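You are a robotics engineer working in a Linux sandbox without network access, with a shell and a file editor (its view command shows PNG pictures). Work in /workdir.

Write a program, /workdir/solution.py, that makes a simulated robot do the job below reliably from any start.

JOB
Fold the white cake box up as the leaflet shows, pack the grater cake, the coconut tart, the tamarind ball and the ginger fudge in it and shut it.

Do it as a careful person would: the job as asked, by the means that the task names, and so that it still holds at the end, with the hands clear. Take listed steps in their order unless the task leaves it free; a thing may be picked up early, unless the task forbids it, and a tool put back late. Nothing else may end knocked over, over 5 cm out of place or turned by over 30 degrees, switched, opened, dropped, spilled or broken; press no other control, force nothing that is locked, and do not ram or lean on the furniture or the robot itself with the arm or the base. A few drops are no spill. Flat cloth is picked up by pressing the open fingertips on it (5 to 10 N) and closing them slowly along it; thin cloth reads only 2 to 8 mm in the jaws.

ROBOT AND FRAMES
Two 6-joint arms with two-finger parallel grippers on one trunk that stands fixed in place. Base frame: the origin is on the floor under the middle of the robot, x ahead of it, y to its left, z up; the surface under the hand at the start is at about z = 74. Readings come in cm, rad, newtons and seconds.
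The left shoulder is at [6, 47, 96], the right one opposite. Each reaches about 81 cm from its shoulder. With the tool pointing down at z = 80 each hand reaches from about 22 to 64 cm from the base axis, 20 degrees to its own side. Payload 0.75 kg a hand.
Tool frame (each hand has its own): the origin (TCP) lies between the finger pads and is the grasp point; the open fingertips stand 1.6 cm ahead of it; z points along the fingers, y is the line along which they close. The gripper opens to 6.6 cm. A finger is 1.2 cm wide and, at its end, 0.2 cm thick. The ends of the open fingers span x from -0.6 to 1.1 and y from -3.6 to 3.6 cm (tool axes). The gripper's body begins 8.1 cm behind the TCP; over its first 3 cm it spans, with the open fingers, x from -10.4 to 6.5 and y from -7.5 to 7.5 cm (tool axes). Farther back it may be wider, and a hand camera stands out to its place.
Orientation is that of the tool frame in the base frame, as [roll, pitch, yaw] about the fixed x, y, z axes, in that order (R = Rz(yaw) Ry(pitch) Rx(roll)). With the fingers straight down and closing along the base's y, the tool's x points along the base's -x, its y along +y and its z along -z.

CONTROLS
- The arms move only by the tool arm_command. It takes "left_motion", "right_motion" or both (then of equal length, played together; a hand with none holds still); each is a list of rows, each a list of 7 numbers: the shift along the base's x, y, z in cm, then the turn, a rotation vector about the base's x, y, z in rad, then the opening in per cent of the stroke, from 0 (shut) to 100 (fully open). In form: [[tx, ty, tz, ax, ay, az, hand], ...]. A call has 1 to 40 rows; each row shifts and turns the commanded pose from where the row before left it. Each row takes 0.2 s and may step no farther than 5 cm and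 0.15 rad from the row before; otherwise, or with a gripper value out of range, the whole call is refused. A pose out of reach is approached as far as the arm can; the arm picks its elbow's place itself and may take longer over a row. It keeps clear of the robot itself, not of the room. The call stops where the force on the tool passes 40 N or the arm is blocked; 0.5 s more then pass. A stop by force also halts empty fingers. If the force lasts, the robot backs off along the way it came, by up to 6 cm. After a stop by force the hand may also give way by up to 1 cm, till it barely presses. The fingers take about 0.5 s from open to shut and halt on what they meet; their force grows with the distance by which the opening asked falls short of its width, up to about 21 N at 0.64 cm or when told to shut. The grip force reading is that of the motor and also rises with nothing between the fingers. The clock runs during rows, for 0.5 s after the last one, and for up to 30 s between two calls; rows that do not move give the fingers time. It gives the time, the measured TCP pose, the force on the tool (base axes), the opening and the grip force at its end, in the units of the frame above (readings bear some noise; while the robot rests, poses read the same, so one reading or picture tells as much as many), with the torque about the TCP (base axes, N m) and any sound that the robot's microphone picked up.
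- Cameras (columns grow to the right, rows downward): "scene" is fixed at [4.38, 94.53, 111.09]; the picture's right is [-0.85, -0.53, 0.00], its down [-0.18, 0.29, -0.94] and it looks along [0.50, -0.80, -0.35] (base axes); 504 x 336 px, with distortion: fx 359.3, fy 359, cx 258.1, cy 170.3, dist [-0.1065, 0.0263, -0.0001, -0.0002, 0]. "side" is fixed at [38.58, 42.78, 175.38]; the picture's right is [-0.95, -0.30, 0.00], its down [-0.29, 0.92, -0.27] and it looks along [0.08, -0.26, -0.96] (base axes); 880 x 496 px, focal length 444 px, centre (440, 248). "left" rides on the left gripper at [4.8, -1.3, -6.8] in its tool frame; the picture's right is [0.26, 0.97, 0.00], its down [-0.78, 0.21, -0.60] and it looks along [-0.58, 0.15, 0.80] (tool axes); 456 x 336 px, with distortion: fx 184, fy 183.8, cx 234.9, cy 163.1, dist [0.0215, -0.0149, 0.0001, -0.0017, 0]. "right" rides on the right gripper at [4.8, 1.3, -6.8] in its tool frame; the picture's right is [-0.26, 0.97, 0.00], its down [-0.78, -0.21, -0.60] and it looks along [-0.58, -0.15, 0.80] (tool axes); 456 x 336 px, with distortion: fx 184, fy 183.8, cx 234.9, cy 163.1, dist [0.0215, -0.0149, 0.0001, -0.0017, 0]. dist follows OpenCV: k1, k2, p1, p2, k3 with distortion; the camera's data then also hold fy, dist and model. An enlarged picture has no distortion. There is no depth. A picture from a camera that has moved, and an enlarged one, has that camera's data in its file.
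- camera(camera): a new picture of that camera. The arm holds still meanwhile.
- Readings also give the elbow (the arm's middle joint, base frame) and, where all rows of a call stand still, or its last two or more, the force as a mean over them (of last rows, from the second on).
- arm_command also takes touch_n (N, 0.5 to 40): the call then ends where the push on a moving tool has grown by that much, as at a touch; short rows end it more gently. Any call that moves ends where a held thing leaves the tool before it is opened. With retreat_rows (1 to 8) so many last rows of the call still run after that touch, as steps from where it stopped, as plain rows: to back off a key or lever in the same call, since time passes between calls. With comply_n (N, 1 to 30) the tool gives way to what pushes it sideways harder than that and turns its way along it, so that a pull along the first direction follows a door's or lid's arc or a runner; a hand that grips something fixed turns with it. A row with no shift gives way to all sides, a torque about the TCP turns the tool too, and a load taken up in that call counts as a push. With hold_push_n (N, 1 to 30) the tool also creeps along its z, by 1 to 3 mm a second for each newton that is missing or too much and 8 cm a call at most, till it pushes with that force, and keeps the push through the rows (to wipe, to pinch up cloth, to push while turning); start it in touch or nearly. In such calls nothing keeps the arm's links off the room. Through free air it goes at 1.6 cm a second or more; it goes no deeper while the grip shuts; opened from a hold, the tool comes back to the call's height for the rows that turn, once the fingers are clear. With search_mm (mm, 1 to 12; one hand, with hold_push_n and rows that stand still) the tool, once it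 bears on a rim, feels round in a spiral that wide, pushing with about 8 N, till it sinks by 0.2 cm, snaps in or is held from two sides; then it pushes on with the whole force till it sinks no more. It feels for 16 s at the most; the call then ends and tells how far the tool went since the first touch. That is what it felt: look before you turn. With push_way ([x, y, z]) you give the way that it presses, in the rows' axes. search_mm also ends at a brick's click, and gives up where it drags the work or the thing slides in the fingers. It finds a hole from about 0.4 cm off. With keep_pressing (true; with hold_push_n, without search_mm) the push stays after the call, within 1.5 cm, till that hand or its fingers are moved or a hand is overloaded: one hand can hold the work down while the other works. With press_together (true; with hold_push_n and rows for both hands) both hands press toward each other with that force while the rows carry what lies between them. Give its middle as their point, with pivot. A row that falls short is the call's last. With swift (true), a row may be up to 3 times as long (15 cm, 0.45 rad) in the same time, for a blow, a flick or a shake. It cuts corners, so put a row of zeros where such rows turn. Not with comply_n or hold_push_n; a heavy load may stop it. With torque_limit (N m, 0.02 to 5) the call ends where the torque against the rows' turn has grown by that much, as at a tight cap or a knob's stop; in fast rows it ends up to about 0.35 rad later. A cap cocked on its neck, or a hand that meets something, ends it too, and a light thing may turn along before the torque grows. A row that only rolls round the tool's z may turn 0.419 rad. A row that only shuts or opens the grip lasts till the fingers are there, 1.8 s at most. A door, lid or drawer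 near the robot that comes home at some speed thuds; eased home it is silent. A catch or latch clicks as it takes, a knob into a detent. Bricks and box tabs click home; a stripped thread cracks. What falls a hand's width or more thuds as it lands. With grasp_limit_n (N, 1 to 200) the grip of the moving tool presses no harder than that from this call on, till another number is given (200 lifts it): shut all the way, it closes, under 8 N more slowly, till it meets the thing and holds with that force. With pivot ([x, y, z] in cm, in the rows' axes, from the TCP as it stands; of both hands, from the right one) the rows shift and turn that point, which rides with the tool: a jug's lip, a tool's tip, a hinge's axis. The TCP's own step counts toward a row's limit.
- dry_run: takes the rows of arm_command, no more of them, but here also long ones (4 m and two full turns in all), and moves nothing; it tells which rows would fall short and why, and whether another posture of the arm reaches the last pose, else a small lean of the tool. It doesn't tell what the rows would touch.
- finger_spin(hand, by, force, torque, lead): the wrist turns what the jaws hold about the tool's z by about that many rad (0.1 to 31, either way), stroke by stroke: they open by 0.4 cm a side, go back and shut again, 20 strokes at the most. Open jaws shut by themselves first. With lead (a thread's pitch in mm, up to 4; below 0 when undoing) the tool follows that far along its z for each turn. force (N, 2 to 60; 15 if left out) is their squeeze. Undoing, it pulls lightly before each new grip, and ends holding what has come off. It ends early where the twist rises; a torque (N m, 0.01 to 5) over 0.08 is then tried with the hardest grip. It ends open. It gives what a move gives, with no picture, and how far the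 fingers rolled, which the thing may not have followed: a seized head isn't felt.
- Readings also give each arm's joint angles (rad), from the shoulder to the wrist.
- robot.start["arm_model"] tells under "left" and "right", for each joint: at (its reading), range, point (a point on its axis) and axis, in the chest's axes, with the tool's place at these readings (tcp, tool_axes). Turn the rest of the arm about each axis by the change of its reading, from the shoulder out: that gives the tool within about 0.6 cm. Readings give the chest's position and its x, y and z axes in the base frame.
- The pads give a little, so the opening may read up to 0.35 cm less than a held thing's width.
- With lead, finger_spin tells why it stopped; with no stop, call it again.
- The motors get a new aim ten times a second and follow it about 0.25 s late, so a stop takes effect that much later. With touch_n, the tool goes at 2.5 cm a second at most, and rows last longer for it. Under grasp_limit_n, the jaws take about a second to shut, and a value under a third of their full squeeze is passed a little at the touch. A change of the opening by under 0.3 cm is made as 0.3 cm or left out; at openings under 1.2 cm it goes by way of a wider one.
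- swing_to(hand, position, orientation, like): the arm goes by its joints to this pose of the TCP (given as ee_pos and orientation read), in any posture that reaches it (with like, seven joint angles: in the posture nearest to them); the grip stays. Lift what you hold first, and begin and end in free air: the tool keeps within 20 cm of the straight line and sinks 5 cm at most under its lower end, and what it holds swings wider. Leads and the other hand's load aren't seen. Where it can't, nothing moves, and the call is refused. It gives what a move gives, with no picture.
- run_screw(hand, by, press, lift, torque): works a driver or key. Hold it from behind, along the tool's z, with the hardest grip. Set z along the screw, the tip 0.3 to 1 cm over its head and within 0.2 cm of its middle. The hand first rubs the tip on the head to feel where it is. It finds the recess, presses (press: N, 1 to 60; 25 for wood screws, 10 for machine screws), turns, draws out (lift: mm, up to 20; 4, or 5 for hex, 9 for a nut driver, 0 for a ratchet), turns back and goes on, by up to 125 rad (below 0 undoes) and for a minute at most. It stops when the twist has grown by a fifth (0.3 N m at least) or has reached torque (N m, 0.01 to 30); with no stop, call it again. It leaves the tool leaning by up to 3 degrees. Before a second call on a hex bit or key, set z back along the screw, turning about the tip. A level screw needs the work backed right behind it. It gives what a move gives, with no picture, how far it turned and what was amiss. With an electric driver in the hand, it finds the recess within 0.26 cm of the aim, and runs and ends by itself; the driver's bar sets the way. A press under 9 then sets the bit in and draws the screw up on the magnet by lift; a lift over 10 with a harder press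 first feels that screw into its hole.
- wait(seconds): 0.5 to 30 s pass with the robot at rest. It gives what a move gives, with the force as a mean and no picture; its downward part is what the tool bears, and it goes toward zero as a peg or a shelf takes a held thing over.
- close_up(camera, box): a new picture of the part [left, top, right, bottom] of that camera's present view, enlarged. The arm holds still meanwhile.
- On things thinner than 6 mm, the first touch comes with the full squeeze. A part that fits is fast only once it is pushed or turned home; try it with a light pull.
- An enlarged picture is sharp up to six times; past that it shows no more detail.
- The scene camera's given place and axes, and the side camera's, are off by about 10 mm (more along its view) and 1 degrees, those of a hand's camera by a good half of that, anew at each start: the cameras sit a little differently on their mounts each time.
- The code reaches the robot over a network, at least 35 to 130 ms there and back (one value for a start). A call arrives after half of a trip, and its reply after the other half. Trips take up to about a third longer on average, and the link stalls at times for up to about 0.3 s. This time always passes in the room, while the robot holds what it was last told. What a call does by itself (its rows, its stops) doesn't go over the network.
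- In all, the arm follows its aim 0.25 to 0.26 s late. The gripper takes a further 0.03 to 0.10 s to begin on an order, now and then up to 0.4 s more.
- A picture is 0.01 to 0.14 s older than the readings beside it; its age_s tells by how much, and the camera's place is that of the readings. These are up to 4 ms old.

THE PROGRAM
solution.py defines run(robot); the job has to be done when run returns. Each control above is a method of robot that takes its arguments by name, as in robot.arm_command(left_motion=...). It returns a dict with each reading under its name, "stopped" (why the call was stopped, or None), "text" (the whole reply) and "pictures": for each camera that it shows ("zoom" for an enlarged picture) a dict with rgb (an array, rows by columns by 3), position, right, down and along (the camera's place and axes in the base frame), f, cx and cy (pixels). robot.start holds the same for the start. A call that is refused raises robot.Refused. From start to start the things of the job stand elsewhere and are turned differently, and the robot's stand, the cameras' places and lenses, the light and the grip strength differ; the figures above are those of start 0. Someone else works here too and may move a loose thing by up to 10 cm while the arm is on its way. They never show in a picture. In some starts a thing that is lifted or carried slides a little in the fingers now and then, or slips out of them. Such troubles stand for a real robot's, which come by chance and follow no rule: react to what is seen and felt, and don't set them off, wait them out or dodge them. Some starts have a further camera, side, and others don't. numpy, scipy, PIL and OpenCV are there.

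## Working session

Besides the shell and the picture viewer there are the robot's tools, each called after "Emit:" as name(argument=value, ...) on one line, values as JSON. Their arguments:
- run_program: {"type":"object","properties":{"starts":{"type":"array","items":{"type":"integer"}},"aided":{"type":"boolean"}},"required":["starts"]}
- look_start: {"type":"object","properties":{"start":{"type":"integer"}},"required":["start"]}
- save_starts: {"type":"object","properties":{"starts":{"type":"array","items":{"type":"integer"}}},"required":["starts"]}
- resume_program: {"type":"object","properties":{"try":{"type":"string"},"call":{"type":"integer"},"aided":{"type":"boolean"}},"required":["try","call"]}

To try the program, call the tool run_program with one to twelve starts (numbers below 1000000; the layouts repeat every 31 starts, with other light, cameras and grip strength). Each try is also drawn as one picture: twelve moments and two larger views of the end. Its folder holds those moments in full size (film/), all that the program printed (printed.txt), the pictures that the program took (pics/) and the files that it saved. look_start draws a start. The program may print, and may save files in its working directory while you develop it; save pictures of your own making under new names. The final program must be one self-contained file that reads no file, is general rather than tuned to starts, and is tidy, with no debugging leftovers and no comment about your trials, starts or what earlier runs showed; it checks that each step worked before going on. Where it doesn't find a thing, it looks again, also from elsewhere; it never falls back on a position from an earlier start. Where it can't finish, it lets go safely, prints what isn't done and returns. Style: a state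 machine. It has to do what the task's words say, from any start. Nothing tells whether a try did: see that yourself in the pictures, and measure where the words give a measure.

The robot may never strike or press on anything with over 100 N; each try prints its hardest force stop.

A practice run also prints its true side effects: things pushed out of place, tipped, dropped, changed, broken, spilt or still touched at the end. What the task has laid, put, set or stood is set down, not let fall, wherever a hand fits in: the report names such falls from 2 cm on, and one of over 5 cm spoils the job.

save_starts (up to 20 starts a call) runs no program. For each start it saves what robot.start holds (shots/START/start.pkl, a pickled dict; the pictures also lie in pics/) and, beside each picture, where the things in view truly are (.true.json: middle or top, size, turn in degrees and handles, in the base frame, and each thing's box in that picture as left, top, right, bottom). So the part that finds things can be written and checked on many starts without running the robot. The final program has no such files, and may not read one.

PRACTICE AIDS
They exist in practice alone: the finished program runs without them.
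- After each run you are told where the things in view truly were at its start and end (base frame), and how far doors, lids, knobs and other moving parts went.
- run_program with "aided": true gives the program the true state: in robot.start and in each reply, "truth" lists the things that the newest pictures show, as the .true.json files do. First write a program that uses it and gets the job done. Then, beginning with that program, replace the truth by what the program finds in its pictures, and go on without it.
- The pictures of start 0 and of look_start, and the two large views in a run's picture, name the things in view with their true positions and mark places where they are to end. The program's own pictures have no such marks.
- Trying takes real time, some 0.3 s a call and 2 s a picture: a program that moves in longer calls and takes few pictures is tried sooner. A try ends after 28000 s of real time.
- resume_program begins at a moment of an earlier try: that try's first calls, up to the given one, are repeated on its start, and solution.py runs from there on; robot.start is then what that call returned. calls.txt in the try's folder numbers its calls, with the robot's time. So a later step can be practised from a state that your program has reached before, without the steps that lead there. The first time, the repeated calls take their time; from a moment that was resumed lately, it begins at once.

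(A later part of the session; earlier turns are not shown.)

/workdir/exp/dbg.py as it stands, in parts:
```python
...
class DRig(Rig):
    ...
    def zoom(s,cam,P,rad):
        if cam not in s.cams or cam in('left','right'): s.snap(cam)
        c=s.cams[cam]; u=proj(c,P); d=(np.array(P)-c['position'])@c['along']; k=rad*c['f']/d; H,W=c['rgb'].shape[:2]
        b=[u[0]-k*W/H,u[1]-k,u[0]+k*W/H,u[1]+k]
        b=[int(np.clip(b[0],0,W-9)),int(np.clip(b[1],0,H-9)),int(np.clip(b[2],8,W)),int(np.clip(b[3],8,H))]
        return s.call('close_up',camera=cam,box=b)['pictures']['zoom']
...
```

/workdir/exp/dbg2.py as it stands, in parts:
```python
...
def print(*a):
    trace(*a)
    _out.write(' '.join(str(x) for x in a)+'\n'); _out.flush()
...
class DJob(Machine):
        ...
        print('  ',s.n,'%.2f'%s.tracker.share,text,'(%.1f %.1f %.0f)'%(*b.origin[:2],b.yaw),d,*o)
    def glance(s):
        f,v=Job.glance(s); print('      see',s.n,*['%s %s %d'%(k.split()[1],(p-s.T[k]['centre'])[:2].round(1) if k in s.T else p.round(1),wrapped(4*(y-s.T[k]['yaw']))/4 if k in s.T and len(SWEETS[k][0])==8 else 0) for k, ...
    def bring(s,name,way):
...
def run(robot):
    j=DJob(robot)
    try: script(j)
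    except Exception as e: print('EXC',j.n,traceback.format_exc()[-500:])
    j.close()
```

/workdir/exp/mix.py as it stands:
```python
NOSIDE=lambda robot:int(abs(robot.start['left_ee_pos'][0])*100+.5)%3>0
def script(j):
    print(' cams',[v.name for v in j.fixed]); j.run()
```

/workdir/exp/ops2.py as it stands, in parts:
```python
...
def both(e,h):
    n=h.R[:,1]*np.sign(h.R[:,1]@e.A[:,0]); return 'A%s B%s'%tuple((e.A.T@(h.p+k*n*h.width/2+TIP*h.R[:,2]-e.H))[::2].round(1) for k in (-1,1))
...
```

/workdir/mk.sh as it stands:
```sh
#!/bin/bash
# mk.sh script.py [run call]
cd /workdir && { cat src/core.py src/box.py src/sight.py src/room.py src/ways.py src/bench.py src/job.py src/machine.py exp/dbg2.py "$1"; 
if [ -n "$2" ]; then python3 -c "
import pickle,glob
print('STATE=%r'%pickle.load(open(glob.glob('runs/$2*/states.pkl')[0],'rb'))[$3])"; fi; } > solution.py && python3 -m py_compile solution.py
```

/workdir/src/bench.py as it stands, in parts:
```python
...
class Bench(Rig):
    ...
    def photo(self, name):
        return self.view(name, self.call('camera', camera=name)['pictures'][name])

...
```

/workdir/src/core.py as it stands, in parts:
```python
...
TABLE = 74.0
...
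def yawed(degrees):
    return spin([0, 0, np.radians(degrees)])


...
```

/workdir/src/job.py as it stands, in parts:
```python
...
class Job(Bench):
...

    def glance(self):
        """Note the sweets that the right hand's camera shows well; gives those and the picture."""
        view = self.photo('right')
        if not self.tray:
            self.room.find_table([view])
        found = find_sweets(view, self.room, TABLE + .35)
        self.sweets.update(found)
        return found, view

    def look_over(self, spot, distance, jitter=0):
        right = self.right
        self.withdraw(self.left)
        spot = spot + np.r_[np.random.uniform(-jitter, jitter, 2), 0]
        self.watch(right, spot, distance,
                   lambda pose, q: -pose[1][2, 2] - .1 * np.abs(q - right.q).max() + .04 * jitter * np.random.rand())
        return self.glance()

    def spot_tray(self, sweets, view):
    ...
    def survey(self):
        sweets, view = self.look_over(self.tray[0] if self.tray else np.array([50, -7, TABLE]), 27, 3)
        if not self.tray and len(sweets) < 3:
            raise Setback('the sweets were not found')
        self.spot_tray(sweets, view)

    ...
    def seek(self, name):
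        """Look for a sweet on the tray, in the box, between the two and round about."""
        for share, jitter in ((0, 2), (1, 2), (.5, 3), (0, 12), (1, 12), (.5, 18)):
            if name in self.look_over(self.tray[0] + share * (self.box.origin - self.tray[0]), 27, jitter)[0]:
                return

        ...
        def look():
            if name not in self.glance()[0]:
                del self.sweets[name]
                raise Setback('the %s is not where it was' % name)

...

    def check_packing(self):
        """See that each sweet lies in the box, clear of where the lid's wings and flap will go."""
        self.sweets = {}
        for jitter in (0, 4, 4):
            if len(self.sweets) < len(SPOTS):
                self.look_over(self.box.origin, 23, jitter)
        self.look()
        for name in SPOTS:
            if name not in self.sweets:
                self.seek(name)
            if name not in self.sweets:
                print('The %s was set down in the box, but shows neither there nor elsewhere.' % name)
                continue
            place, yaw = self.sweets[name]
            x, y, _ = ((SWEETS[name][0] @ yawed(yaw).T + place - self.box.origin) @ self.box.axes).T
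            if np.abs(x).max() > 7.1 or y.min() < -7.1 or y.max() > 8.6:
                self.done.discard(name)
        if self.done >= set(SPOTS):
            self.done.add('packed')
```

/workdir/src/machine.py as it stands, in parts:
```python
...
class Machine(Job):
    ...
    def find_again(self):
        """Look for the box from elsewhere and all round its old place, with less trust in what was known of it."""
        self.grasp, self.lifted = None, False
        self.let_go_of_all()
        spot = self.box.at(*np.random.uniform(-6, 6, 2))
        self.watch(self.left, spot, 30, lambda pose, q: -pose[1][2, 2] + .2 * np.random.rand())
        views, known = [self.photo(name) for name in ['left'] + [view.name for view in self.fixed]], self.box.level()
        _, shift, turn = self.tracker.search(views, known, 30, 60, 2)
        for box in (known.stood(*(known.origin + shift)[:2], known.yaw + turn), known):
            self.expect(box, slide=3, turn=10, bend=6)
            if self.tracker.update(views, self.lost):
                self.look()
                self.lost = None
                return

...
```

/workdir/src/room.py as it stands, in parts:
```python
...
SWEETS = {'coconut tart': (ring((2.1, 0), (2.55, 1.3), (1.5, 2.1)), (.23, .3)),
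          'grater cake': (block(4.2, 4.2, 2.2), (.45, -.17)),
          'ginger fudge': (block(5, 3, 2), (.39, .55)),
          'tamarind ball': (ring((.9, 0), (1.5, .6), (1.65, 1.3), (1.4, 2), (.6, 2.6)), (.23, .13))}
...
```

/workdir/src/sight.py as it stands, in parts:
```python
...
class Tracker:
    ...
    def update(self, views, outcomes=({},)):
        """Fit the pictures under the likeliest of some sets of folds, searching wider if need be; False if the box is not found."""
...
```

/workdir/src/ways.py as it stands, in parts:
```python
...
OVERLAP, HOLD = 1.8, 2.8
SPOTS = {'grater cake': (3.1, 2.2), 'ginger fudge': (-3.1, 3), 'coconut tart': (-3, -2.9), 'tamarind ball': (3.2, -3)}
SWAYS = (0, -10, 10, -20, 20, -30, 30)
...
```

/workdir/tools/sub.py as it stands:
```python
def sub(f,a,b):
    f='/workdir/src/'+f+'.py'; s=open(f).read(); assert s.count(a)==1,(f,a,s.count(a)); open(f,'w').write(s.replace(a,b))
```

```bash
cd /workdir && python3 - <<'E'
import sys; sys.path.insert(0,'tools')
from sub import sub
sub('job','''    def glance(self):
        """Note the sweets that the right hand's camera shows well; gives those and the picture."""
        view = self.photo('right')
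''','''    def glance(self, view=None):
        """Note the sweets that the right hand's camera shows well; gives those and the picture."""
        view = view or self.photo('right')
''')
sub('job','''    def look_over(self, spot, distance, jitter=0):
''','''    def hover(self, spot, distance, jitter):
''')
sub('job','''np.random.rand())
        return self.glance()
''','''np.random.rand())
''')
sub('job','''        sweets, view = self.look_over(self.tray[0] if self.tray else np.array([50, -7, TABLE]), 27, 3)
''','''        self.hover(self.tray[0] if self.tray else np.array([50, -7, TABLE]), 27, 3)
        sweets, view = self.glance()
''')
sub('job','''            if name in self.look_over(self.tray[0] + share * (self.box.origin - self.tray[0]), 27, jitter)[0]:
''','''            self.hover(self.tray[0] + share * (self.box.origin - self.tray[0]), 27, jitter)
            if name in self.glance()[0]:
''')
s=open('src/job.py').read(); s=s[:s.index('    def check_packing(self):')]+'''    def overhang(self, name):
        """How far a sweet reaches toward the box's walls past the room that the lid's wings and flap need."""
        place, yaw = self.sweets[name]
        x, y, _ = ((SWEETS[name][0] @ yawed(yaw).T + place - self.box.origin) @ self.box.axes).T
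        return max(np.abs(x).max() - 7.1, -7.1 - y.min(), y.max() - 8.6)

    def check_packing(self):
        """See that each sweet lies well inside the box, measured in a picture that shows both."""
        self.sweets, overhangs = {}, {}
        for jitter in (0, 4, 4):
            if len(overhangs) < len(SPOTS):
                self.hover(self.box.origin, 23, jitter)
                found, _ = self.glance(self.look(self.right)[-1])
                overhangs.update({name: self.overhang(name) for name in found})
        for name in SPOTS:
            if name not in self.sweets:
                self.seek(name)
            if name not in self.sweets:
                print('The %s was set down in the box, but shows neither there nor elsewhere.' % name)
            elif overhangs.get(name, self.overhang(name) - 1) > .7 * (self.tries['check_packing'] - 1):
                self.done.discard(name)
        if self.done >= set(SPOTS):
            self.done.add('packed')
'''
open('src/job.py','w').write(s)
sub('ways',"SPOTS = {'grater cake': (3.1, 2.2), 'ginger fudge': (-3.1, 3), 'coconut tart': (-3, -2.9), 'tamarind ball': (3.2, -3)}",
"SPOTS = {'grater cake': (3.1, 2.2), 'coconut tart': (-3, -2.9), 'tamarind ball': (3.2, -3), 'ginger fudge': (-3.1, 3.2)}")
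E
sed -i 's/def glance(s):/def glance(s,*a):/; s/f,v=Job.glance(s);/f,v=Job.glance(s,*a);/' exp/dbg2.py
cat > exp/t1.py <<'E'
NOSIDE=lambda robot:True
def script(j):
    j.run()
E
./mk.sh exp/t1.py 195_start70 455
```

```text
(no output)
```

Emit:
resume_program(try="195_start70", call=455, aided=true)

```text
start 70: the program ran to its end; ended at 1012 s after 164 calls; force stops 0; side effects: none; picture: runs/196_start70/film.png
truly, at the start (base frame, cm): white cake box middle [41.5, 30.6, 74.1], turned 4.0 degrees; grater cake middle [48.4, 2.6, 75.5], turned -153.0 degrees; white cake box inside top [41.5, 30.7, 74.3], turned 4.0 degrees; coconut tart middle [41.1, -0.5, 75.4], turned -157.0 degrees; tamarind ball middle [51.7, -5.1, 75.7], turned -157.0 degrees; ginger fudge middle [44.3, -8.2, 75.4], turned -77.0 degrees; white cake box left side middle [30.9, 29.9, 74.1], turned to 0.0 degrees (shut 90.0, open 0.0); white cake box left front ear middle [31.7, 18.7, 74.1], turned to -0.0 degrees (shut 90.0, open 0.0); white cake box front wall middle [42.3, 19.5, 74.1], turned to -0.0 degrees (shut 90.0, open 0.0); white cake box wall top middle [42.4, 16.7, 74.1], turned to -0.0 degrees (shut 90.0, open 0.0); white cake box inner wall middle [42.6, 14.0, 74.1], turned to 0.0 degrees (shut 90.0, open 0.0); white cake box left back ear middle [30.2, 40.9, 74.1], turned to 0.0 degrees (shut 90.0, open 0.0); white cake box back wall middle [40.8, 41.7, 74.1], turned to -0.0 degrees (shut 90.0, open 0.0); white cake box right side middle [52.1, 31.3, 74.1], turned to 0.0 degrees (shut 90.0, open 0.0); white cake box right front ear middle [52.8, 20.1, 74.1], turned to -0.0 degrees (shut 90.0, open 0.0); white cake box right back ear middle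 [51.3, 42.3, 74.1], turned to 0.0 degrees (shut 90.0, open 0.0)
truly, at the end (base frame, cm): white cake box middle [35.6, 18.8, 74.1], turned -12.0 degrees; grater cake middle [39.1, 19.5, 75.4], turned -103.0 degrees; white cake box inside top [35.6, 19.0, 74.3], turned -12.0 degrees; coconut tart middle [31.9, 16.2, 75.3], turned -129.0 degrees; tamarind ball middle [38.2, 14.6, 75.6], turned -129.0 degrees; ginger fudge middle [33.2, 22.1, 75.3], turned -103.0 degrees; white cake box left back ear middle [32.1, 28.1, 76.6], turned to 89.4 degrees (shut 90.0, open 0.0); white cake box back wall middle [37.5, 27.4, 76.6], turned to 87.6 degrees (shut 90.0, open 0.0); white cake box right back ear middle [42.7, 25.8, 76.6], turned to 89.4 degrees (shut 90.0, open 0.0); white cake box lid middle [35.8, 19.5, 78.7], turned to 94.7 degrees (shut 90.0, open 0.0); white cake box left lid wing middle [28.6, 20.8, 76.8], turned to 102.2 degrees (shut 90.0, open 0.0); white cake box left side middle [27.6, 20.6, 76.6], turned to 89.6 degrees (shut 90.0, open 0.0); cooling tray middle [46.0, -3.2, 74.6], turned -156.0 degrees; white cake box right lid wing middle [42.8, 17.7, 76.8], turned to 102.1 degrees (shut 90.0, open 0.0); white cake box right side middle [43.6, 17.1, 76.6], turned to 89.6 degrees (shut 90.0, open 0.0); white cake box wall top middle [33.8, 10.6, 79.1], turned to 87.6 degrees (shut 90.0, open 0.0)
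truly, parts that move: white cake box left side turns from 90 (shut) to 0 (open) degrees: 0 at the start, 0 to 148.7 on the way, 89.6 at the end; white cake box left front ear turns from 90 (shut) to 0 (open) degrees: -0 at the start, -29.4 to 159.4 on the way, 89.6 at the end; white cake box front wall turns from 90 (shut) to 0 (open) degrees: -0 at the start, -1.8 to 90.5 on the way, 89.4 at the end; white cake box wall top turns from 90 (shut) to 0 (open) degrees: -0 at the start, -6.1 to 97.3 on the way, 87.6 at the end; white cake box inner wall turns from 90 (shut) to 0 (open) degrees: 0 at the start, -7.7 to 107.8 on the way, 91.6 at the end; white cake box left back ear turns from 90 (shut) to 0 (open) degrees: 0 at the start, -29.9 to 156.7 on the way, 89.4 at the end; white cake box back wall turns from 90 (shut) to 0 (open) degrees: -0 at the start, -2.7 to 90.5 on the way, 87.6 at the end; white cake box right side turns from 90 (shut) to 0 (open) degrees: 0 at the start, 0 to 146.9 on the way, 89.6 at the end
```

```bash
cd /workdir && cat $(ls -d runs/* | tail -1)/out.txt | grep -vE "^ +[rl] \[" | cut -c1-130 | head -60
```

```text
455 pack grater cake t753
      see 458 cake [2.8 1. ] -20 ball [1.2 0.3] 0
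      see 462 ball [ 1.3 -0.1] 0 cake [1.3 0.3] 0
pack grater cake: the grater cake has been moved
   467 0.85 0.1s (35.9 7.7 -15) d[0.5 0.1 0.1] -0 fwall=90/89 top=86/88 inner=93/91 bwall=35/? lid=11/11 flap=63/60 Lside=90/? Lfe
467 pack grater cake t771
      see 470 cake [1.2 0.6] 0 ball [1.1 0.3] 0
      see 473 cake [1.3 0.6] -2 ball [1.  0.2] 0
   480 0.83 0.2s (35.9 7.7 -15) d[0.5 0.1 0.1] -0
      width 3.67
484 pack coconut tart t794
      see 487 fudge [1.1 0.7] 12 tart [0.9 0.5] 0 ball [1.2 0.4] 0
      see 489 tart [0.9 0.5] 0 ball [1.3 0.3] 0 fudge [1.  0.4] 0
      see 493 fudge [0.5 1.5] -16 tart [0.8 0.4] 0
   500 0.85 0.2s (36.0 7.8 -15) d[0.6 0.2 0.1] -0
      width 4.45
504 pack tamarind ball t822
      see 507 ball [ 0.9 -0.5] 0 fudge [ 0.8 -0.4] 0
      see 511 fudge [ 0.7 -0.2] 0 ball [ 0.8 -0.2] 0
   518 0.86 0.2s (36.1 7.6 -15) d[ 0.7 -0.   0. ] 0
      width 3.19
522 pack ginger fudge t852
      see 526 fudge [0.6 0.5] 0
      see 530 fudge [ 0.6 -0.2] 0
   537 0.82 0.2s (36.0 7.7 -15) d[0.6 0.1 0.1] 0
      width 2.96
541 check_packing t884
   545 0.86 0.1s (36.2 7.7 -15) d[0.8 0.1 0.1] -0
      see 545 fudge [0.6 0.2] 9 cake [0.8 0.7] -11 tart [0.4 0.6] 0 ball [0.6 0.9] 0
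545 carry t888
   550 0.81 0.2s (36.3 7.4 -15) d[ 0.9 -0.2  0. ] 0
   558 0.85 0.1s (35.9 17.5 -12) d[0.6 0.  0.1] -0
558 shut t907
   563 0.88 0.2s (36.0 17.5 -12) d[0.7 0.  0.1] -0
   570 0.73 0.7s (36.0 17.7 -12) d[0.7 0.2 0. ] -0
   577 0.81 0.8s (36.0 17.8 -12) d[0.7 0.2 0. ] -0 bwall=94/90 lid=24/29 Lbear=86/90
   581 0.70 1.6s (36.2 17.7 -12) d[0.7 0.2 0. ] 1 lid=61/59
   589 0.62 1.4s (36.2 17.9 -12) d[ 0.6 -0.2  0.1] -0 bwall=83/86 lid=85/80 flap=88/89
   597 0.82 0.6s (36.4 18.3 -13) d[ 0.7 -0.   0. ] 0 lid=94/95
   601 0.88 2.4s (36.4 18.8 -12) d[ 0.8 -0.   0. ] -0
601 move_tray t980
      see 604
      tray [ 30. -26.] [ 51.7 -12.6] 24 true ([51.0, -13.0], -156.0)
      see 615
      tray [ 30. -26.] [47.1 -3.1] 23 true ([46.0, -3.2], -156.0)
The box is folded, packed and shut.
END 619
```

```bash
cd /workdir && ls view pics | head -40; ls runs | head -8; ls runs/00[3-5]*/pics | head -30
```

```text
pics:

view:
111_start0.pkl
111_start6.pkl
a.png
b.png
cal0.pkl
found.pkl
m_left.png
m_right.png
m_scene.png
m_side.png
rooms.pkl
003_start3
004_start14
005_start3
006_start0
007_start0
008_start0
009_start0
010_start0
runs/003_start3/pics:
000_left.json
000_left.png
000_right.json
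000_right.png
000_scene.json
000_scene.png
000_side.json
000_side.png
001_zoom.json
001_zoom.png
002_zoom.json
002_zoom.png
003_zoom.json
003_zoom.png
004_zoom.json
004_zoom.png
005_zoom.json
005_zoom.png
006_zoom.json
006_zoom.png
007_zoom.json
007_zoom.png
008_zoom.json
008_zoom.png
009_zoom.json
009_zoom.png
010_zoom.json
010_zoom.png
011_zoom.json
```

```bash
cd /workdir && python3 - <<'E'
import cv2,glob,numpy as np
fs=sorted(glob.glob('runs/003_start3/pics/*zoom.png'))[:4]
a=np.hstack([cv2.resize(cv2.imread(f),(330,230),interpolation=cv2.INTER_AREA) for f in fs]); cv2.imwrite('view/a.png',a)
print([cv2.imread(f).shape for f in fs])
E
```

```text
[(496, 880, 3), (496, 880, 3), (496, 880, 3), (496, 880, 3)]
```

View /workdir/view/a.png

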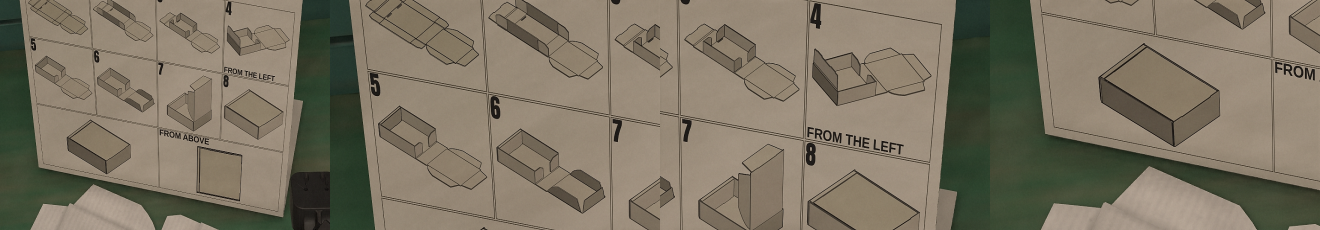

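```bash
cd /workdir && grep -n "np.random" src/*.py | cut -c1-60; sed -i 's/np\.random\.rand()/CHANCE.random()/; s/np\.random\.uniform/CHANCE.uniform/' src/job.py src/machine.py && python3 - <<'E'
import sys; sys.path.insert(0,'tools')
from sub import sub
sub('core',"HANGING = np.diag([-1., 1., -1.])\n","HANGING = np.diag([-1., 1., -1.])\nCHANCE = np.random.default_rng(0)\n")
E
grep -n "np.random" src/*.py | cut -c1-60; ./mk.sh exp/mix.py; cp -r src /tmp/src_196
```

```text
src/job.py:34:                self.left.fly((np.array([40., 
src/job.py:406:        spot = spot + np.r_[np.random.uniform
src/job.py:408:                   lambda pose, q: -pose[1][2
src/machine.py:199:        spot = self.box.at(*np.random.uni
src/machine.py:200:        self.watch(self.left, spot, 30, l
src/core.py:18:CHANCE = np.random.default_rng(0)
```

Emit:
run_program(starts=[93,96,97,98,99,104,107,111,112,113,115,116], aided=true)

```text
start 93: the program ran to its end; ended at 1070 s after 653 calls; force stops 0; side effects: none; picture: runs/197_start93/film.png
truly, at the start (base frame, cm): white cake box middle [41.0, 19.7, 74.1], turned 17.0 degrees; grater cake middle [44.9, -8.3, 75.5], turned -69.0 degrees; white cake box inside top [41.0, 19.9, 74.3], turned 17.0 degrees; coconut tart middle [47.3, -15.9, 75.4], turned -73.0 degrees; tamarind ball middle [53.0, -5.8, 75.7], turned -73.0 degrees; ginger fudge middle [55.3, -13.4, 75.4], turned 7.0 degrees; white cake box left side middle [30.9, 16.7, 74.1], turned to 0.0 degrees (shut 90.0, open 0.0); white cake box back wall middle [37.9, 30.4, 74.1], turned to -0.0 degrees (shut 90.0, open 0.0); white cake box front wall middle [44.2, 9.1, 74.1], turned to -0.0 degrees (shut 90.0, open 0.0); white cake box left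 back ear middle [27.7, 27.3, 74.1], turned to 0.0 degrees (shut 90.0, open 0.0); white cake box left front ear middle [34.1, 5.9, 74.1], turned to -0.0 degrees (shut 90.0, open 0.0); white cake box right side middle [51.2, 22.8, 74.1], turned to 0.0 degrees (shut 90.0, open 0.0); white cake box wall top middle [45.0, 6.4, 74.1], turned to -0.0 degrees (shut 90.0, open 0.0); white cake box inner wall middle [45.8, 3.8, 74.1], turned to 0.0 degrees (shut 90.0, open 0.0); white cake box right back ear middle [48.0, 33.4, 74.1], turned to 0.0 degrees (shut 90.0, open 0.0); white cake box right front ear middle [54.4, 12.0, 74.1], turned to -0.0 degrees (shut 90.0, open 0.0)
truly, at the end (base frame, cm): white cake box middle [39.5, 20.4, 74.1], turned -11.0 degrees; grater cake middle [45.2, -8.1, 75.5], turned -70.0 degrees; white cake box inside top [39.6, 20.5, 74.3], turned -11.0 degrees; coconut tart middle [47.4, -15.8, 75.4], turned -73.0 degrees; tamarind ball middle [53.2, -5.7, 75.7], turned -73.0 degrees; ginger fudge middle [55.5, -13.4, 75.4], turned 7.0 degrees; white cake box left lid wing middle [34.3, 43.2, 78.2], turned to 0.4 degrees (shut 90.0, open 0.0); white cake box left back ear middle [35.9, 29.9, 76.7], turned to 83.9 degrees (shut 90.0, open 0.0); white cake box lid middle [43.6, 41.0, 78.0], turned to 11.9 degrees (shut 90.0, open 0.0); white cake box lid flap middle [45.5, 50.2, 81.8], turned to 0.6 degrees (shut 90.0, open 0.0); white cake box back wall middle [41.7, 31.2, 74.6], turned to 10.0 degrees (shut 90.0, open 0.0); white cake box left side middle [31.5, 22.0, 76.6], turned to 88.8 degrees (shut 90.0, open 0.0); white cake box right back ear middle [46.6, 27.7, 76.7], turned to 85.2 degrees (shut 90.0, open 0.0); cooling tray middle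 [50.3, -10.8, 74.6], turned -73.0 degrees; white cake box right lid wing middle [53.1, 39.4, 78.2], turned to 0.5 degrees (shut 90.0, open 0.0); white cake box right side middle [47.6, 18.8, 76.6], turned to 88.3 degrees (shut 90.0, open 0.0)
truly, parts that move: white cake box left side turns from 90 (shut) to 0 (open) degrees: 0 at the start, 0 to 148.7 on the way, 88.8 at the end; white cake box back wall turns from 90 (shut) to 0 (open) degrees: -0 at the start, -2.8 to 49.1 on the way, 10 at the end; white cake box front wall turns from 90 (shut) to 0 (open) degrees: -0 at the start, -4 to 90.6 on the way, 14.8 at the end; white cake box left back ear turns from 90 (shut) to 0 (open) degrees: 0 at the start, -29.6 to 156.9 on the way, 83.9 at the end; white cake box left front ear turns from 90 (shut) to 0 (open) degrees: -0 at the start, -29.1 to 158 on the way, 86.5 at the end; white cake box right side turns from 90 (shut) to 0 (open) degrees: 0 at the start, 0 to 148.2 on the way, 88.3 at the end; white cake box wall top turns from 90 (shut) to 0 (open) degrees: -0 at the start, -6.2 to 60.1 on the way, 28.7 at the end; white cake box inner wall turns from 90 (shut) to 0 (open) degrees: 0 at the start, 0 to 129.2 on the way, 61.1 at the end

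start 96: the program ran to its end; ended at 1062 s after 629 calls; force stops 0; side effects: none; picture: runs/197_start96/film.png
truly, at the start (base frame, cm): white cake box middle [51.9, 30.7, 74.1], turned -27.0 degrees; grater cake middle [50.8, 1.3, 75.5], turned -138.0 degrees; white cake box inside top [52.0, 30.8, 74.3], turned -27.0 degrees; coconut tart middle [44.5, -3.6, 75.4], turned -142.0 degrees; tamarind ball middle [56.0, -5.3, 75.7], turned -142.0 degrees; ginger fudge middle [49.7, -10.2, 75.4], turned -62.0 degrees; white cake box left front ear middle [37.4, 25.5, 74.1], turned to -0.0 degrees (shut 90.0, open 0.0); white cake box wall top middle [45.6, 18.3, 74.1], turned to -0.0 degrees (shut 90.0, open 0.0); white cake box front wall middle [46.8, 20.8, 74.1], turned to -0.0 degrees (shut 90.0, open 0.0); white cake box inner wall middle [44.3, 15.8, 74.1], turned to 0.0 degrees (shut 90.0, open 0.0); white cake box left side middle [42.5, 35.5, 74.1], turned to 0.0 degrees (shut 90.0, open 0.0); white cake box right front ear middle [56.2, 15.8, 74.1], turned to -0.0 degrees (shut 90.0, open 0.0); new valve middle [45.0, -62.0, 75.0], turned -90.0 degrees; white cake box right side middle [61.4, 25.8, 74.1], turned to 0.0 degrees (shut 90.0, open 0.0); cracked valve middle [37.0, -53.0, 75.0], turned -90.0 degrees; white cake box left back ear middle [47.6, 45.3, 74.1], turned to 0.0 degrees (shut 90.0, open 0.0)
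truly, at the end (base frame, cm): white cake box middle [37.1, 15.1, 74.1], turned -12.0 degrees; grater cake middle [40.3, 15.7, 75.4], turned -102.0 degrees; white cake box inside top [37.2, 15.2, 74.3], turned -12.0 degrees; coconut tart middle [33.1, 12.1, 75.3], turned -113.0 degrees; tamarind ball middle [39.5, 11.4, 75.6], turned -113.0 degrees; ginger fudge middle [34.6, 19.2, 75.3], turned -103.0 degrees; white cake box left back ear middle [33.5, 24.3, 76.6], turned to 89.4 degrees (shut 90.0, open 0.0); white cake box back wall middle [38.9, 23.6, 76.6], turned to 87.6 degrees (shut 90.0, open 0.0); white cake box right back ear middle [44.1, 22.2, 76.6], turned to 89.5 degrees (shut 90.0, open 0.0); white cake box lid middle [37.3, 15.8, 78.7], turned to 94.7 degrees (shut 90.0, open 0.0); white cake box left lid wing middle [30.1, 17.0, 76.8], turned to 102.0 degrees (shut 90.0, open 0.0); white cake box left side middle [29.2, 16.7, 76.6], turned to 89.6 degrees (shut 90.0, open 0.0); cooling tray middle [49.9, -5.2, 74.6], turned -142.0 degrees; white cake box wall top middle [35.5, 6.9, 79.1], turned to 85.4 degrees (shut 90.0, open 0.0); white cake box right front ear middle [40.6, 5.8, 76.6], turned to 89.6 degrees (shut 90.0, open 0.0); white cake box front wall middle [35.4, 6.6, 76.6], turned to 89.4 degrees (shut 90.0, open 0.0)
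truly, parts that move: white cake box left front ear turns from 90 (shut) to 0 (open) degrees: -0 at the start, -37.8 to 159.6 on the way, 89.6 at the end; white cake box wall top turns from 90 (shut) to 0 (open) degrees: -0 at the start, -3.1 to 97.4 on the way, 85.4 at the end; white cake box front wall turns from 90 (shut) to 0 (open) degrees: -0 at the start, -4.5 to 91.4 on the way, 89.4 at the end; white cake box inner wall turns from 90 (shut) to 0 (open) degrees: 0 at the start, -6.8 to 108.9 on the way, 93.7 at the end; white cake box left side turns from 90 (shut) to 0 (open) degrees: 0 at the start, 0 to 150.7 on the way, 89.6 at the end; white cake box right front ear turns from 90 (shut) to 0 (open) degrees: -0 at the start, -19.8 to 155.6 on the way, 89.6 at the end; white cake box right side turns from 90 (shut) to 0 (open) degrees: 0 at the start, 0 to 145 on the way, 89.6 at the end; white cake box left back ear turns from 90 (shut) to 0 (open) degrees: 0 at the start, -38.2 to 157 on the way, 89.4 at the end

start 97: the program ran to its end; ended at 1033 s after 685 calls; force stops 0; side effects: none; picture: runs/197_start97/film.png
truly, at the start (base frame, cm): white cake box middle [47.5, 29.6, 74.1], turned -20.0 degrees; grater cake middle [51.9, -15.6, 75.5], turned -52.0 degrees; white cake box inside top [47.5, 29.8, 74.3], turned -20.0 degrees; coconut tart middle [56.4, -22.2, 75.4], turned -56.0 degrees; tamarind ball middle [58.9, -10.9, 75.7], turned -56.0 degrees; ginger fudge middle [63.4, -17.5, 75.4], turned 24.0 degrees; new valve middle [45.0, -72.0, 75.0], turned -90.0 degrees; white cake box front wall middle [43.6, 19.1, 74.1], turned to -0.0 degrees (shut 90.0, open 0.0); white cake box left side middle [37.5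, 33.3, 74.1], turned to 0.0 degrees (shut 90.0, open 0.0); cracked valve middle [37.0, -63.0, 75.0], turned -90.0 degrees; white cake box wall top middle [42.7, 16.5, 74.1], turned to -0.0 degrees (shut 90.0, open 0.0); pump piston middle [60.0, -80.0, 81.9], turned -90.0 degrees; white cake box left front ear middle [33.7, 22.7, 74.1], turned to -0.0 degrees (shut 90.0, open 0.0); white cake box inner wall middle [41.7, 14.0, 74.1], turned to 0.0 degrees (shut 90.0, open 0.0); white cake box right side middle [57.5, 25.9, 74.1], turned to 0.0 degrees (shut 90.0, open 0.0); white cake box right front ear middle [53.6, 15.4, 74.1], turned to -0.0 degrees (shut 90.0, open 0.0)
truly, at the end (base frame, cm): white cake box middle [36.9, 12.9, 74.1], turned -10.0 degrees; grater cake middle [40.5, 13.7, 75.4], turned -11.0 degrees; white cake box inside top [37.0, 13.1, 74.3], turned -10.0 degrees; coconut tart middle [33.3, 10.1, 75.3], turned -25.0 degrees; ginger fudge middle [34.4, 16.5, 75.3], turned 79.0 degrees; white cake box left back ear middle [33.1, 22.1, 76.6], turned to 89.4 degrees (shut 90.0, open 0.0); white cake box back wall middle [38.5, 21.5, 76.6], turned to 87.6 degrees (shut 90.0, open 0.0); white cake box right back ear middle [43.8, 20.2, 76.6], turned to 89.4 degrees (shut 90.0, open 0.0); white cake box wall top middle [35.4, 4.7, 79.1], turned to 85.7 degrees (shut 90.0, open 0.0); white cake box right front ear middle [40.6, 3.8, 76.6], turned to 89.6 degrees (shut 90.0, open 0.0); white cake box front wall middle [35.4, 4.4, 76.6], turned to 89.4 degrees (shut 90.0, open 0.0); white cake box lid middle [37.1, 13.6, 78.7], turned to 94.7 degrees (shut 90.0, open 0.0); white cake box inner wall middle [35.5, 5.1, 76.7], turned to 93.4 degrees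 (shut 90.0, open 0.0); cooling tray middle [57.7, -16.8, 74.6], turned -56.0 degrees; white cake box left lid wing middle [29.8, 14.7, 76.8], turned to 102.1 degrees (shut 90.0, open 0.0); white cake box lid flap middle [35.6, 5.5, 76.4], turned to 85.0 degrees (shut 90.0, open 0.0)
truly, parts that move: white cake box front wall turns from 90 (shut) to 0 (open) degrees: -0 at the start, -4 to 90.6 on the way, 89.4 at the end; white cake box left side turns from 90 (shut) to 0 (open) degrees: 0 at the start, 0 to 150.4 on the way, 89.6 at the end; white cake box wall top turns from 90 (shut) to 0 (open) degrees: -0 at the start, -3 to 97.3 on the way, 85.7 at the end; white cake box left front ear turns from 90 (shut) to 0 (open) degrees: -0 at the start, -36.4 to 158.5 on the way, 89.6 at the end; white cake box inner wall turns from 90 (shut) to 0 (open) degrees: 0 at the start, -1.2 to 108.9 on the way, 93.4 at the end; white cake box right side turns from 90 (shut) to 0 (open) degrees: 0 at the start, 0 to 148.3 on the way, 89.6 at the end; white cake box right front ear turns from 90 (shut) to 0 (open) degrees: -0 at the start, -27.8 to 158.9 on the way, 89.6 at the end; white cake box back wall turns from 90 (shut) to 0 (open) degrees: -0 at the start, -2.7 to 90.5 on the way, 87.6 at the end

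start 98: the program ran to its end; ended at 1112 s after 779 calls; force stops 0; side effects: none; picture: runs/197_start98/film.png
truly, at the start (base frame, cm): white cake box middle [53.5, 33.5, 74.1], turned 160.0 degrees; grater cake middle [57.3, -8.4, 75.5], turned -126.0 degrees; white cake box inside top [53.5, 33.3, 74.3], turned 160.0 degrees; coconut tart middle [52.2, -14.6, 75.4], turned -130.0 degrees; tamarind ball middle [63.7, -13.8, 75.7], turned -130.0 degrees; ginger fudge middle [58.6, -20.0, 75.4], turned -50.0 degrees; cracked valve middle [37.0, -63.0, 75.0], turned -90.0 degrees; new valve middle [45.0, -72.0, 75.0], turned -90.0 degrees; white cake box right lid wing middle [37.0, 16.0, 74.1], turned to 0.0 degrees (shut 90.0, open 0.0); white cake box right back ear middle [39.8, 26.7, 74.1], turned to 0.0 degrees (shut 90.0, open 0.0); white cake box lid middle [46.1, 13.1, 74.1], turned to 0.0 degrees (shut 90.0, open 0.0); white cake box back wall middle [49.7, 23.0, 74.1], turned to -0.0 degrees (shut 90.0, open 0.0); white cake box right side middle [43.5, 37.1, 74.1], turned to 0.0 degrees (shut 90.0, open 0.0); white cake box lid flap middle [42.7, 3.5, 74.1], turned to 0.0 degrees (shut 90.0, open 0.0); pump piston middle [60.0, -80.0, 81.9], turned -90.0 degrees; white cake box left lid wing middle [55.0, 9.5, 74.1], turned to 0.0 degrees (shut 90.0, open 0.0)
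truly, at the end (base frame, cm): white cake box middle [37.2, 12.3, 74.1], turned -13.0 degrees; white cake box inside top [37.2, 12.4, 74.3], turned -13.0 degrees; white cake box back wall middle [39.1, 20.8, 76.6], turned to 87.6 degrees (shut 90.0, open 0.0); white cake box wall top middle [35.3, 4.1, 79.1], turned to 88.8 degrees (shut 90.0, open 0.0); white cake box front wall middle [35.2, 3.8, 76.6], turned to 89.4 degrees (shut 90.0, open 0.0); white cake box inner wall middle [35.4, 4.5, 76.6], turned to 90.4 degrees (shut 90.0, open 0.0); white cake box lid flap middle [35.5, 4.9, 76.4], turned to 85.0 degrees (shut 90.0, open 0.0); white cake box lid middle [37.3, 13.0, 78.7], turned to 94.7 degrees (shut 90.0, open 0.0); white cake box left lid wing middle [30.2, 14.3, 76.8], turned to 102.0 degrees (shut 90.0, open 0.0); white cake box left side middle [29.2, 14.1, 76.6], turned to 89.6 degrees (shut 90.0, open 0.0); cooling tray middle [58.9, -13.6, 74.6], turned -130.0 degrees; white cake box right lid wing middle [44.4, 11.1, 76.8], turned to 102.1 degrees (shut 90.0, open 0.0); white cake box right side middle [45.1, 10.5, 76.6], turned to 89.9 degrees (shut 90.0, open 0.0)
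truly, parts that move: white cake box right lid wing turns from 90 (shut) to 0 (open) degrees: 0 at the start, 0 to 172 on the way, 102.1 at the end; white cake box right back ear turns from 90 (shut) to 0 (open) degrees: 0 at the start, -40.1 to 158.7 on the way, 89.4 at the end; white cake box lid turns from 90 (shut) to 0 (open) degrees: 0 at the start, -1.3 to 94.7 on the way, 94.7 at the end; white cake box back wall turns from 90 (shut) to 0 (open) degrees: -0 at the start, -2.7 to 90.5 on the way, 87.6 at the end; white cake box right side turns from 90 (shut) to 0 (open) degrees: 0 at the start, -0.2 to 151.5 on the way, 89.9 at the end; white cake box lid flap turns from 90 (shut) to 0 (open) degrees: 0 at the start, 0 to 115.7 on the way, 85 at the end; white cake box left lid wing turns from 90 (shut) to 0 (open) degrees: 0 at the start, 0 to 172 on the way, 102 at the end; white cake box left back ear turns from 90 (shut) to 0 (open) degrees: 0 at the start, -43.9 to 159 on the way, 89.5 at the end

start 99: the program ran to its end; ended at 852 s after 519 calls; force stops 0; side effects: none; picture: runs/197_start99/film.png
truly, at the start (base frame, cm): white cake box middle [40.2, 28.1, 74.1], turned 16.0 degrees; grater cake middle [50.7, -15.4, 75.5], turned 70.0 degrees; white cake box inside top [40.1, 28.2, 74.3], turned 16.0 degrees; coconut tart middle [54.0, -8.0, 75.4], turned 66.0 degrees; tamarind ball middle [43.1, -11.9, 75.7], turned 66.0 degrees; ginger fudge middle [46.3, -4.6, 75.4], turned 146.0 degrees; cooling tray middle [48.5, -10.0, 74.6], turned 66.0 degrees; white cake box left front ear middle [33.1, 14.3, 74.1], turned to -0.0 degrees (shut 90.0, open 0.0); white cake box front wall middle [43.3, 17.4, 74.1],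 turned to -0.0 degrees (shut 90.0, open 0.0); white cake box wall top middle [44.0, 14.7, 74.1], turned to -0.0 degrees (shut 90.0, open 0.0); white cake box inner wall middle [44.8, 12.1, 74.1], turned to -0.0 degrees (shut 90.0, open 0.0); white cake box left side middle [30.0, 25.1, 74.1], turned to -0.0 degrees (shut 90.0, open 0.0); white cake box right front ear middle [53.5, 20.2, 74.1], turned to -0.0 degrees (shut 90.0, open 0.0); white cake box left back ear middle [26.9, 35.8, 74.1], turned to 0.0 degrees (shut 90.0, open 0.0); white cake box right side middle [50.4, 31.0, 74.1], turned to -0.0 degrees (shut 90.0, open 0.0); white cake box back wall middle [37.1, 38.8, 74.1], turned to -0.0 degrees (shut 90.0, open 0.0)
truly, at the end (base frame, cm): white cake box middle [35.7, 7.1, 74.1], turned -16.0 degrees; grater cake middle [39.3, 8.6, 75.4], turned 74.0 degrees; white cake box inside top [35.7, 7.3, 74.3], turned -16.0 degrees; coconut tart middle [32.0, 5.4, 75.3], turned 89.0 degrees; tamarind ball middle [47.0, -13.1, 75.7], turned 67.0 degrees; ginger fudge middle [50.2, -5.7, 75.4], turned 147.0 degrees; white cake box lid flap middle [42.5, 30.2, 90.1], turned to 58.8 degrees (shut 90.0, open 0.0); white cake box left lid wing middle [33.7, 26.0, 84.1], turned to 102.8 degrees (shut 90.0, open 0.0); white cake box lid middle [40.9, 25.0, 82.5], turned to 11.1 degrees (shut 90.0, open 0.0); white cake box right lid wing middle [47.6, 21.9, 84.1], turned to 102.7 degrees (shut 90.0, open 0.0); white cake box wall top middle [33.4, -0.9, 79.1], turned to 89.4 degrees (shut 90.0, open 0.0); white cake box right front ear middle [38.4, -2.4, 76.6], turned to 89.6 degrees (shut 90.0, open 0.0); white cake box front wall middle [33.3, -1.2, 76.6],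 turned to 89.4 degrees (shut 90.0, open 0.0); white cake box inner wall middle [33.5, -0.5, 76.6], turned to 89.7 degrees (shut 90.0, open 0.0); white cake box left back ear middle [32.9, 16.8, 76.6], turned to 85.9 degrees (shut 90.0, open 0.0); white cake box left front ear middle [28.3, 0.6, 76.6], turned to 89.6 degrees (shut 90.0, open 0.0)
truly, parts that move: white cake box left front ear turns from 90 (shut) to 0 (open) degrees: -0 at the start, -66.9 to 157.8 on the way, 89.6 at the end; white cake box front wall turns from 90 (shut) to 0 (open) degrees: -0 at the start, -2.3 to 90.8 on the way, 89.4 at the end; white cake box wall top turns from 90 (shut) to 0 (open) degrees: -0 at the start, -6.7 to 97.5 on the way, 89.4 at the end; white cake box inner wall turns from 90 (shut) to 0 (open) degrees: -0 at the start, -4.7 to 109 on the way, 89.7 at the end; white cake box left side turns from 90 (shut) to 0 (open) degrees: -0 at the start, -0 to 159.5 on the way, 90 at the end; white cake box right front ear turns from 90 (shut) to 0 (open) degrees: -0 at the start, -18 to 159.4 on the way, 89.6 at the end; white cake box left back ear turns from 90 (shut) to 0 (open) degrees: 0 at the start, -67.2 to 156.5 on the way, 85.9 at the end; white cake box right side turns from 90 (shut) to 0 (open) degrees: -0 at the start, -0 to 144.3 on the way, 89.3 at the end

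start 104: the program ran to its end; ended at 1059 s after 631 calls; force stops 2, the hardest at 40 N; side effects: none; picture: runs/197_start104/film.png
truly, at the start (base frame, cm): white cake box middle [51.5, 41.9, 74.1], turned 10.0 degrees; grater cake middle [42.9, -8.3, 75.5], turned -16.0 degrees; white cake box inside top [51.5, 42.0, 74.3], turned 10.0 degrees; coconut tart middle [50.4, -11.1, 75.4], turned -20.0 degrees; tamarind ball middle [45.8, -0.4, 75.7], turned -20.0 degrees; ginger fudge middle [53.3, -3.2, 75.4], turned 60.0 degrees; white cake box left front ear middle [43.0, 28.9, 74.1], turned to -0.0 degrees (shut 90.0, open 0.0); white cake box left side middle [41.1, 40.0, 74.1], turned to 0.0 degrees (shut 90.0, open 0.0); white cake box inner wall middle [54.4, 25.4, 74.1], turned to 0.0 degrees (shut 90.0, open 0.0); white cake box wall top middle [54.0, 28.2, 74.1], turned to -0.0 degrees (shut 90.0, open 0.0); white cake box front wall middle [53.5, 30.9, 74.1], turned to -0.0 degrees (shut 90.0, open 0.0); white cake box left back ear middle [39.2, 50.9, 74.1], turned to 0.0 degrees (shut 90.0, open 0.0); cooling tray middle [48.1, -5.8, 74.6], turned -20.0 degrees; white cake box right front ear middle [63.9, 32.6, 74.1], turned to -0.0 degrees (shut 90.0, open 0.0); white cake box back wall middle [49.6, 52.8, 74.1], turned to -0.0 degrees (shut 90.0, open 0.0); white cake box right side middle [62.0, 43.7, 74.1], turned to 0.0 degrees (shut 90.0, open 0.0)
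truly, at the end (base frame, cm): white cake box middle [37.4, 16.3, 74.1], turned -14.0 degrees; grater cake middle [41.1, 17.7, 75.4], turned -14.0 degrees; coconut tart middle [33.9, 13.7, 75.3], turned 9.0 degrees; tamarind ball middle [39.9, 12.4, 75.6], turned 9.0 degrees; ginger fudge middle [35.1, 20.1, 75.3], turned 77.0 degrees; white cake box left back ear middle [34.1, 25.7, 76.6], turned to 89.4 degrees (shut 90.0, open 0.0); white cake box back wall middle [39.5, 24.8, 76.6], turned to 87.6 degrees (shut 90.0, open 0.0); white cake box right back ear middle [44.6, 23.1, 76.6], turned to 89.4 degrees (shut 90.0, open 0.0); white cake box lid middle [37.6, 16.9, 78.7], turned to 94.7 degrees (shut 90.0, open 0.0); cooling tray middle [47.8, -7.4, 74.6], turned -19.0 degrees; white cake box left lid wing middle [30.4, 18.4, 76.8], turned to 102.0 degrees (shut 90.0, open 0.0); white cake box left side middle [29.5, 18.2, 76.6], turned to 89.6 degrees (shut 90.0, open 0.0); white cake box right lid wing middle [44.6, 15.0, 76.8], turned to 102.2 degrees (shut 90.0, open 0.0); white cake box wall top middle [35.4, 8.1, 79.1], turned to 83.4 degrees (shut 90.0, open 0.0); white cake box right side middle [45.3, 14.3, 76.6], turned to 89.8 degrees (shut 90.0, open 0.0); white cake box right front ear middle [40.5, 6.9, 76.6], turned to 89.6 degrees (shut 90.0, open 0.0)
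truly, parts that move: white cake box left front ear turns from 90 (shut) to 0 (open) degrees: -0 at the start, -27 to 158.2 on the way, 89.6 at the end; white cake box left side turns from 90 (shut) to 0 (open) degrees: 0 at the start, 0 to 147.7 on the way, 89.6 at the end; white cake box inner wall turns from 90 (shut) to 0 (open) degrees: 0 at the start, -7.6 to 108.8 on the way, 95.7 at the end; white cake box wall top turns from 90 (shut) to 0 (open) degrees: -0 at the start, -6.1 to 97.1 on the way, 83.4 at the end; white cake box front wall turns from 90 (shut) to 0 (open) degrees: -0 at the start, -4.6 to 90.6 on the way, 89.4 at the end; white cake box left back ear turns from 90 (shut) to 0 (open) degrees: 0 at the start, -27.4 to 156.2 on the way, 89.4 at the end; white cake box right front ear turns from 90 (shut) to 0 (open) degrees: -0 at the start, -29.3 to 159.7 on the way, 89.6 at the end; white cake box back wall turns from 90 (shut) to 0 (open) degrees: -0 at the start, -2.7 to 90.5 on the way, 87.6 at the end

start 107: the program ran to its end; ended at 1021 s after 682 calls; force stops 0; side effects: none; picture: runs/197_start107/film.png
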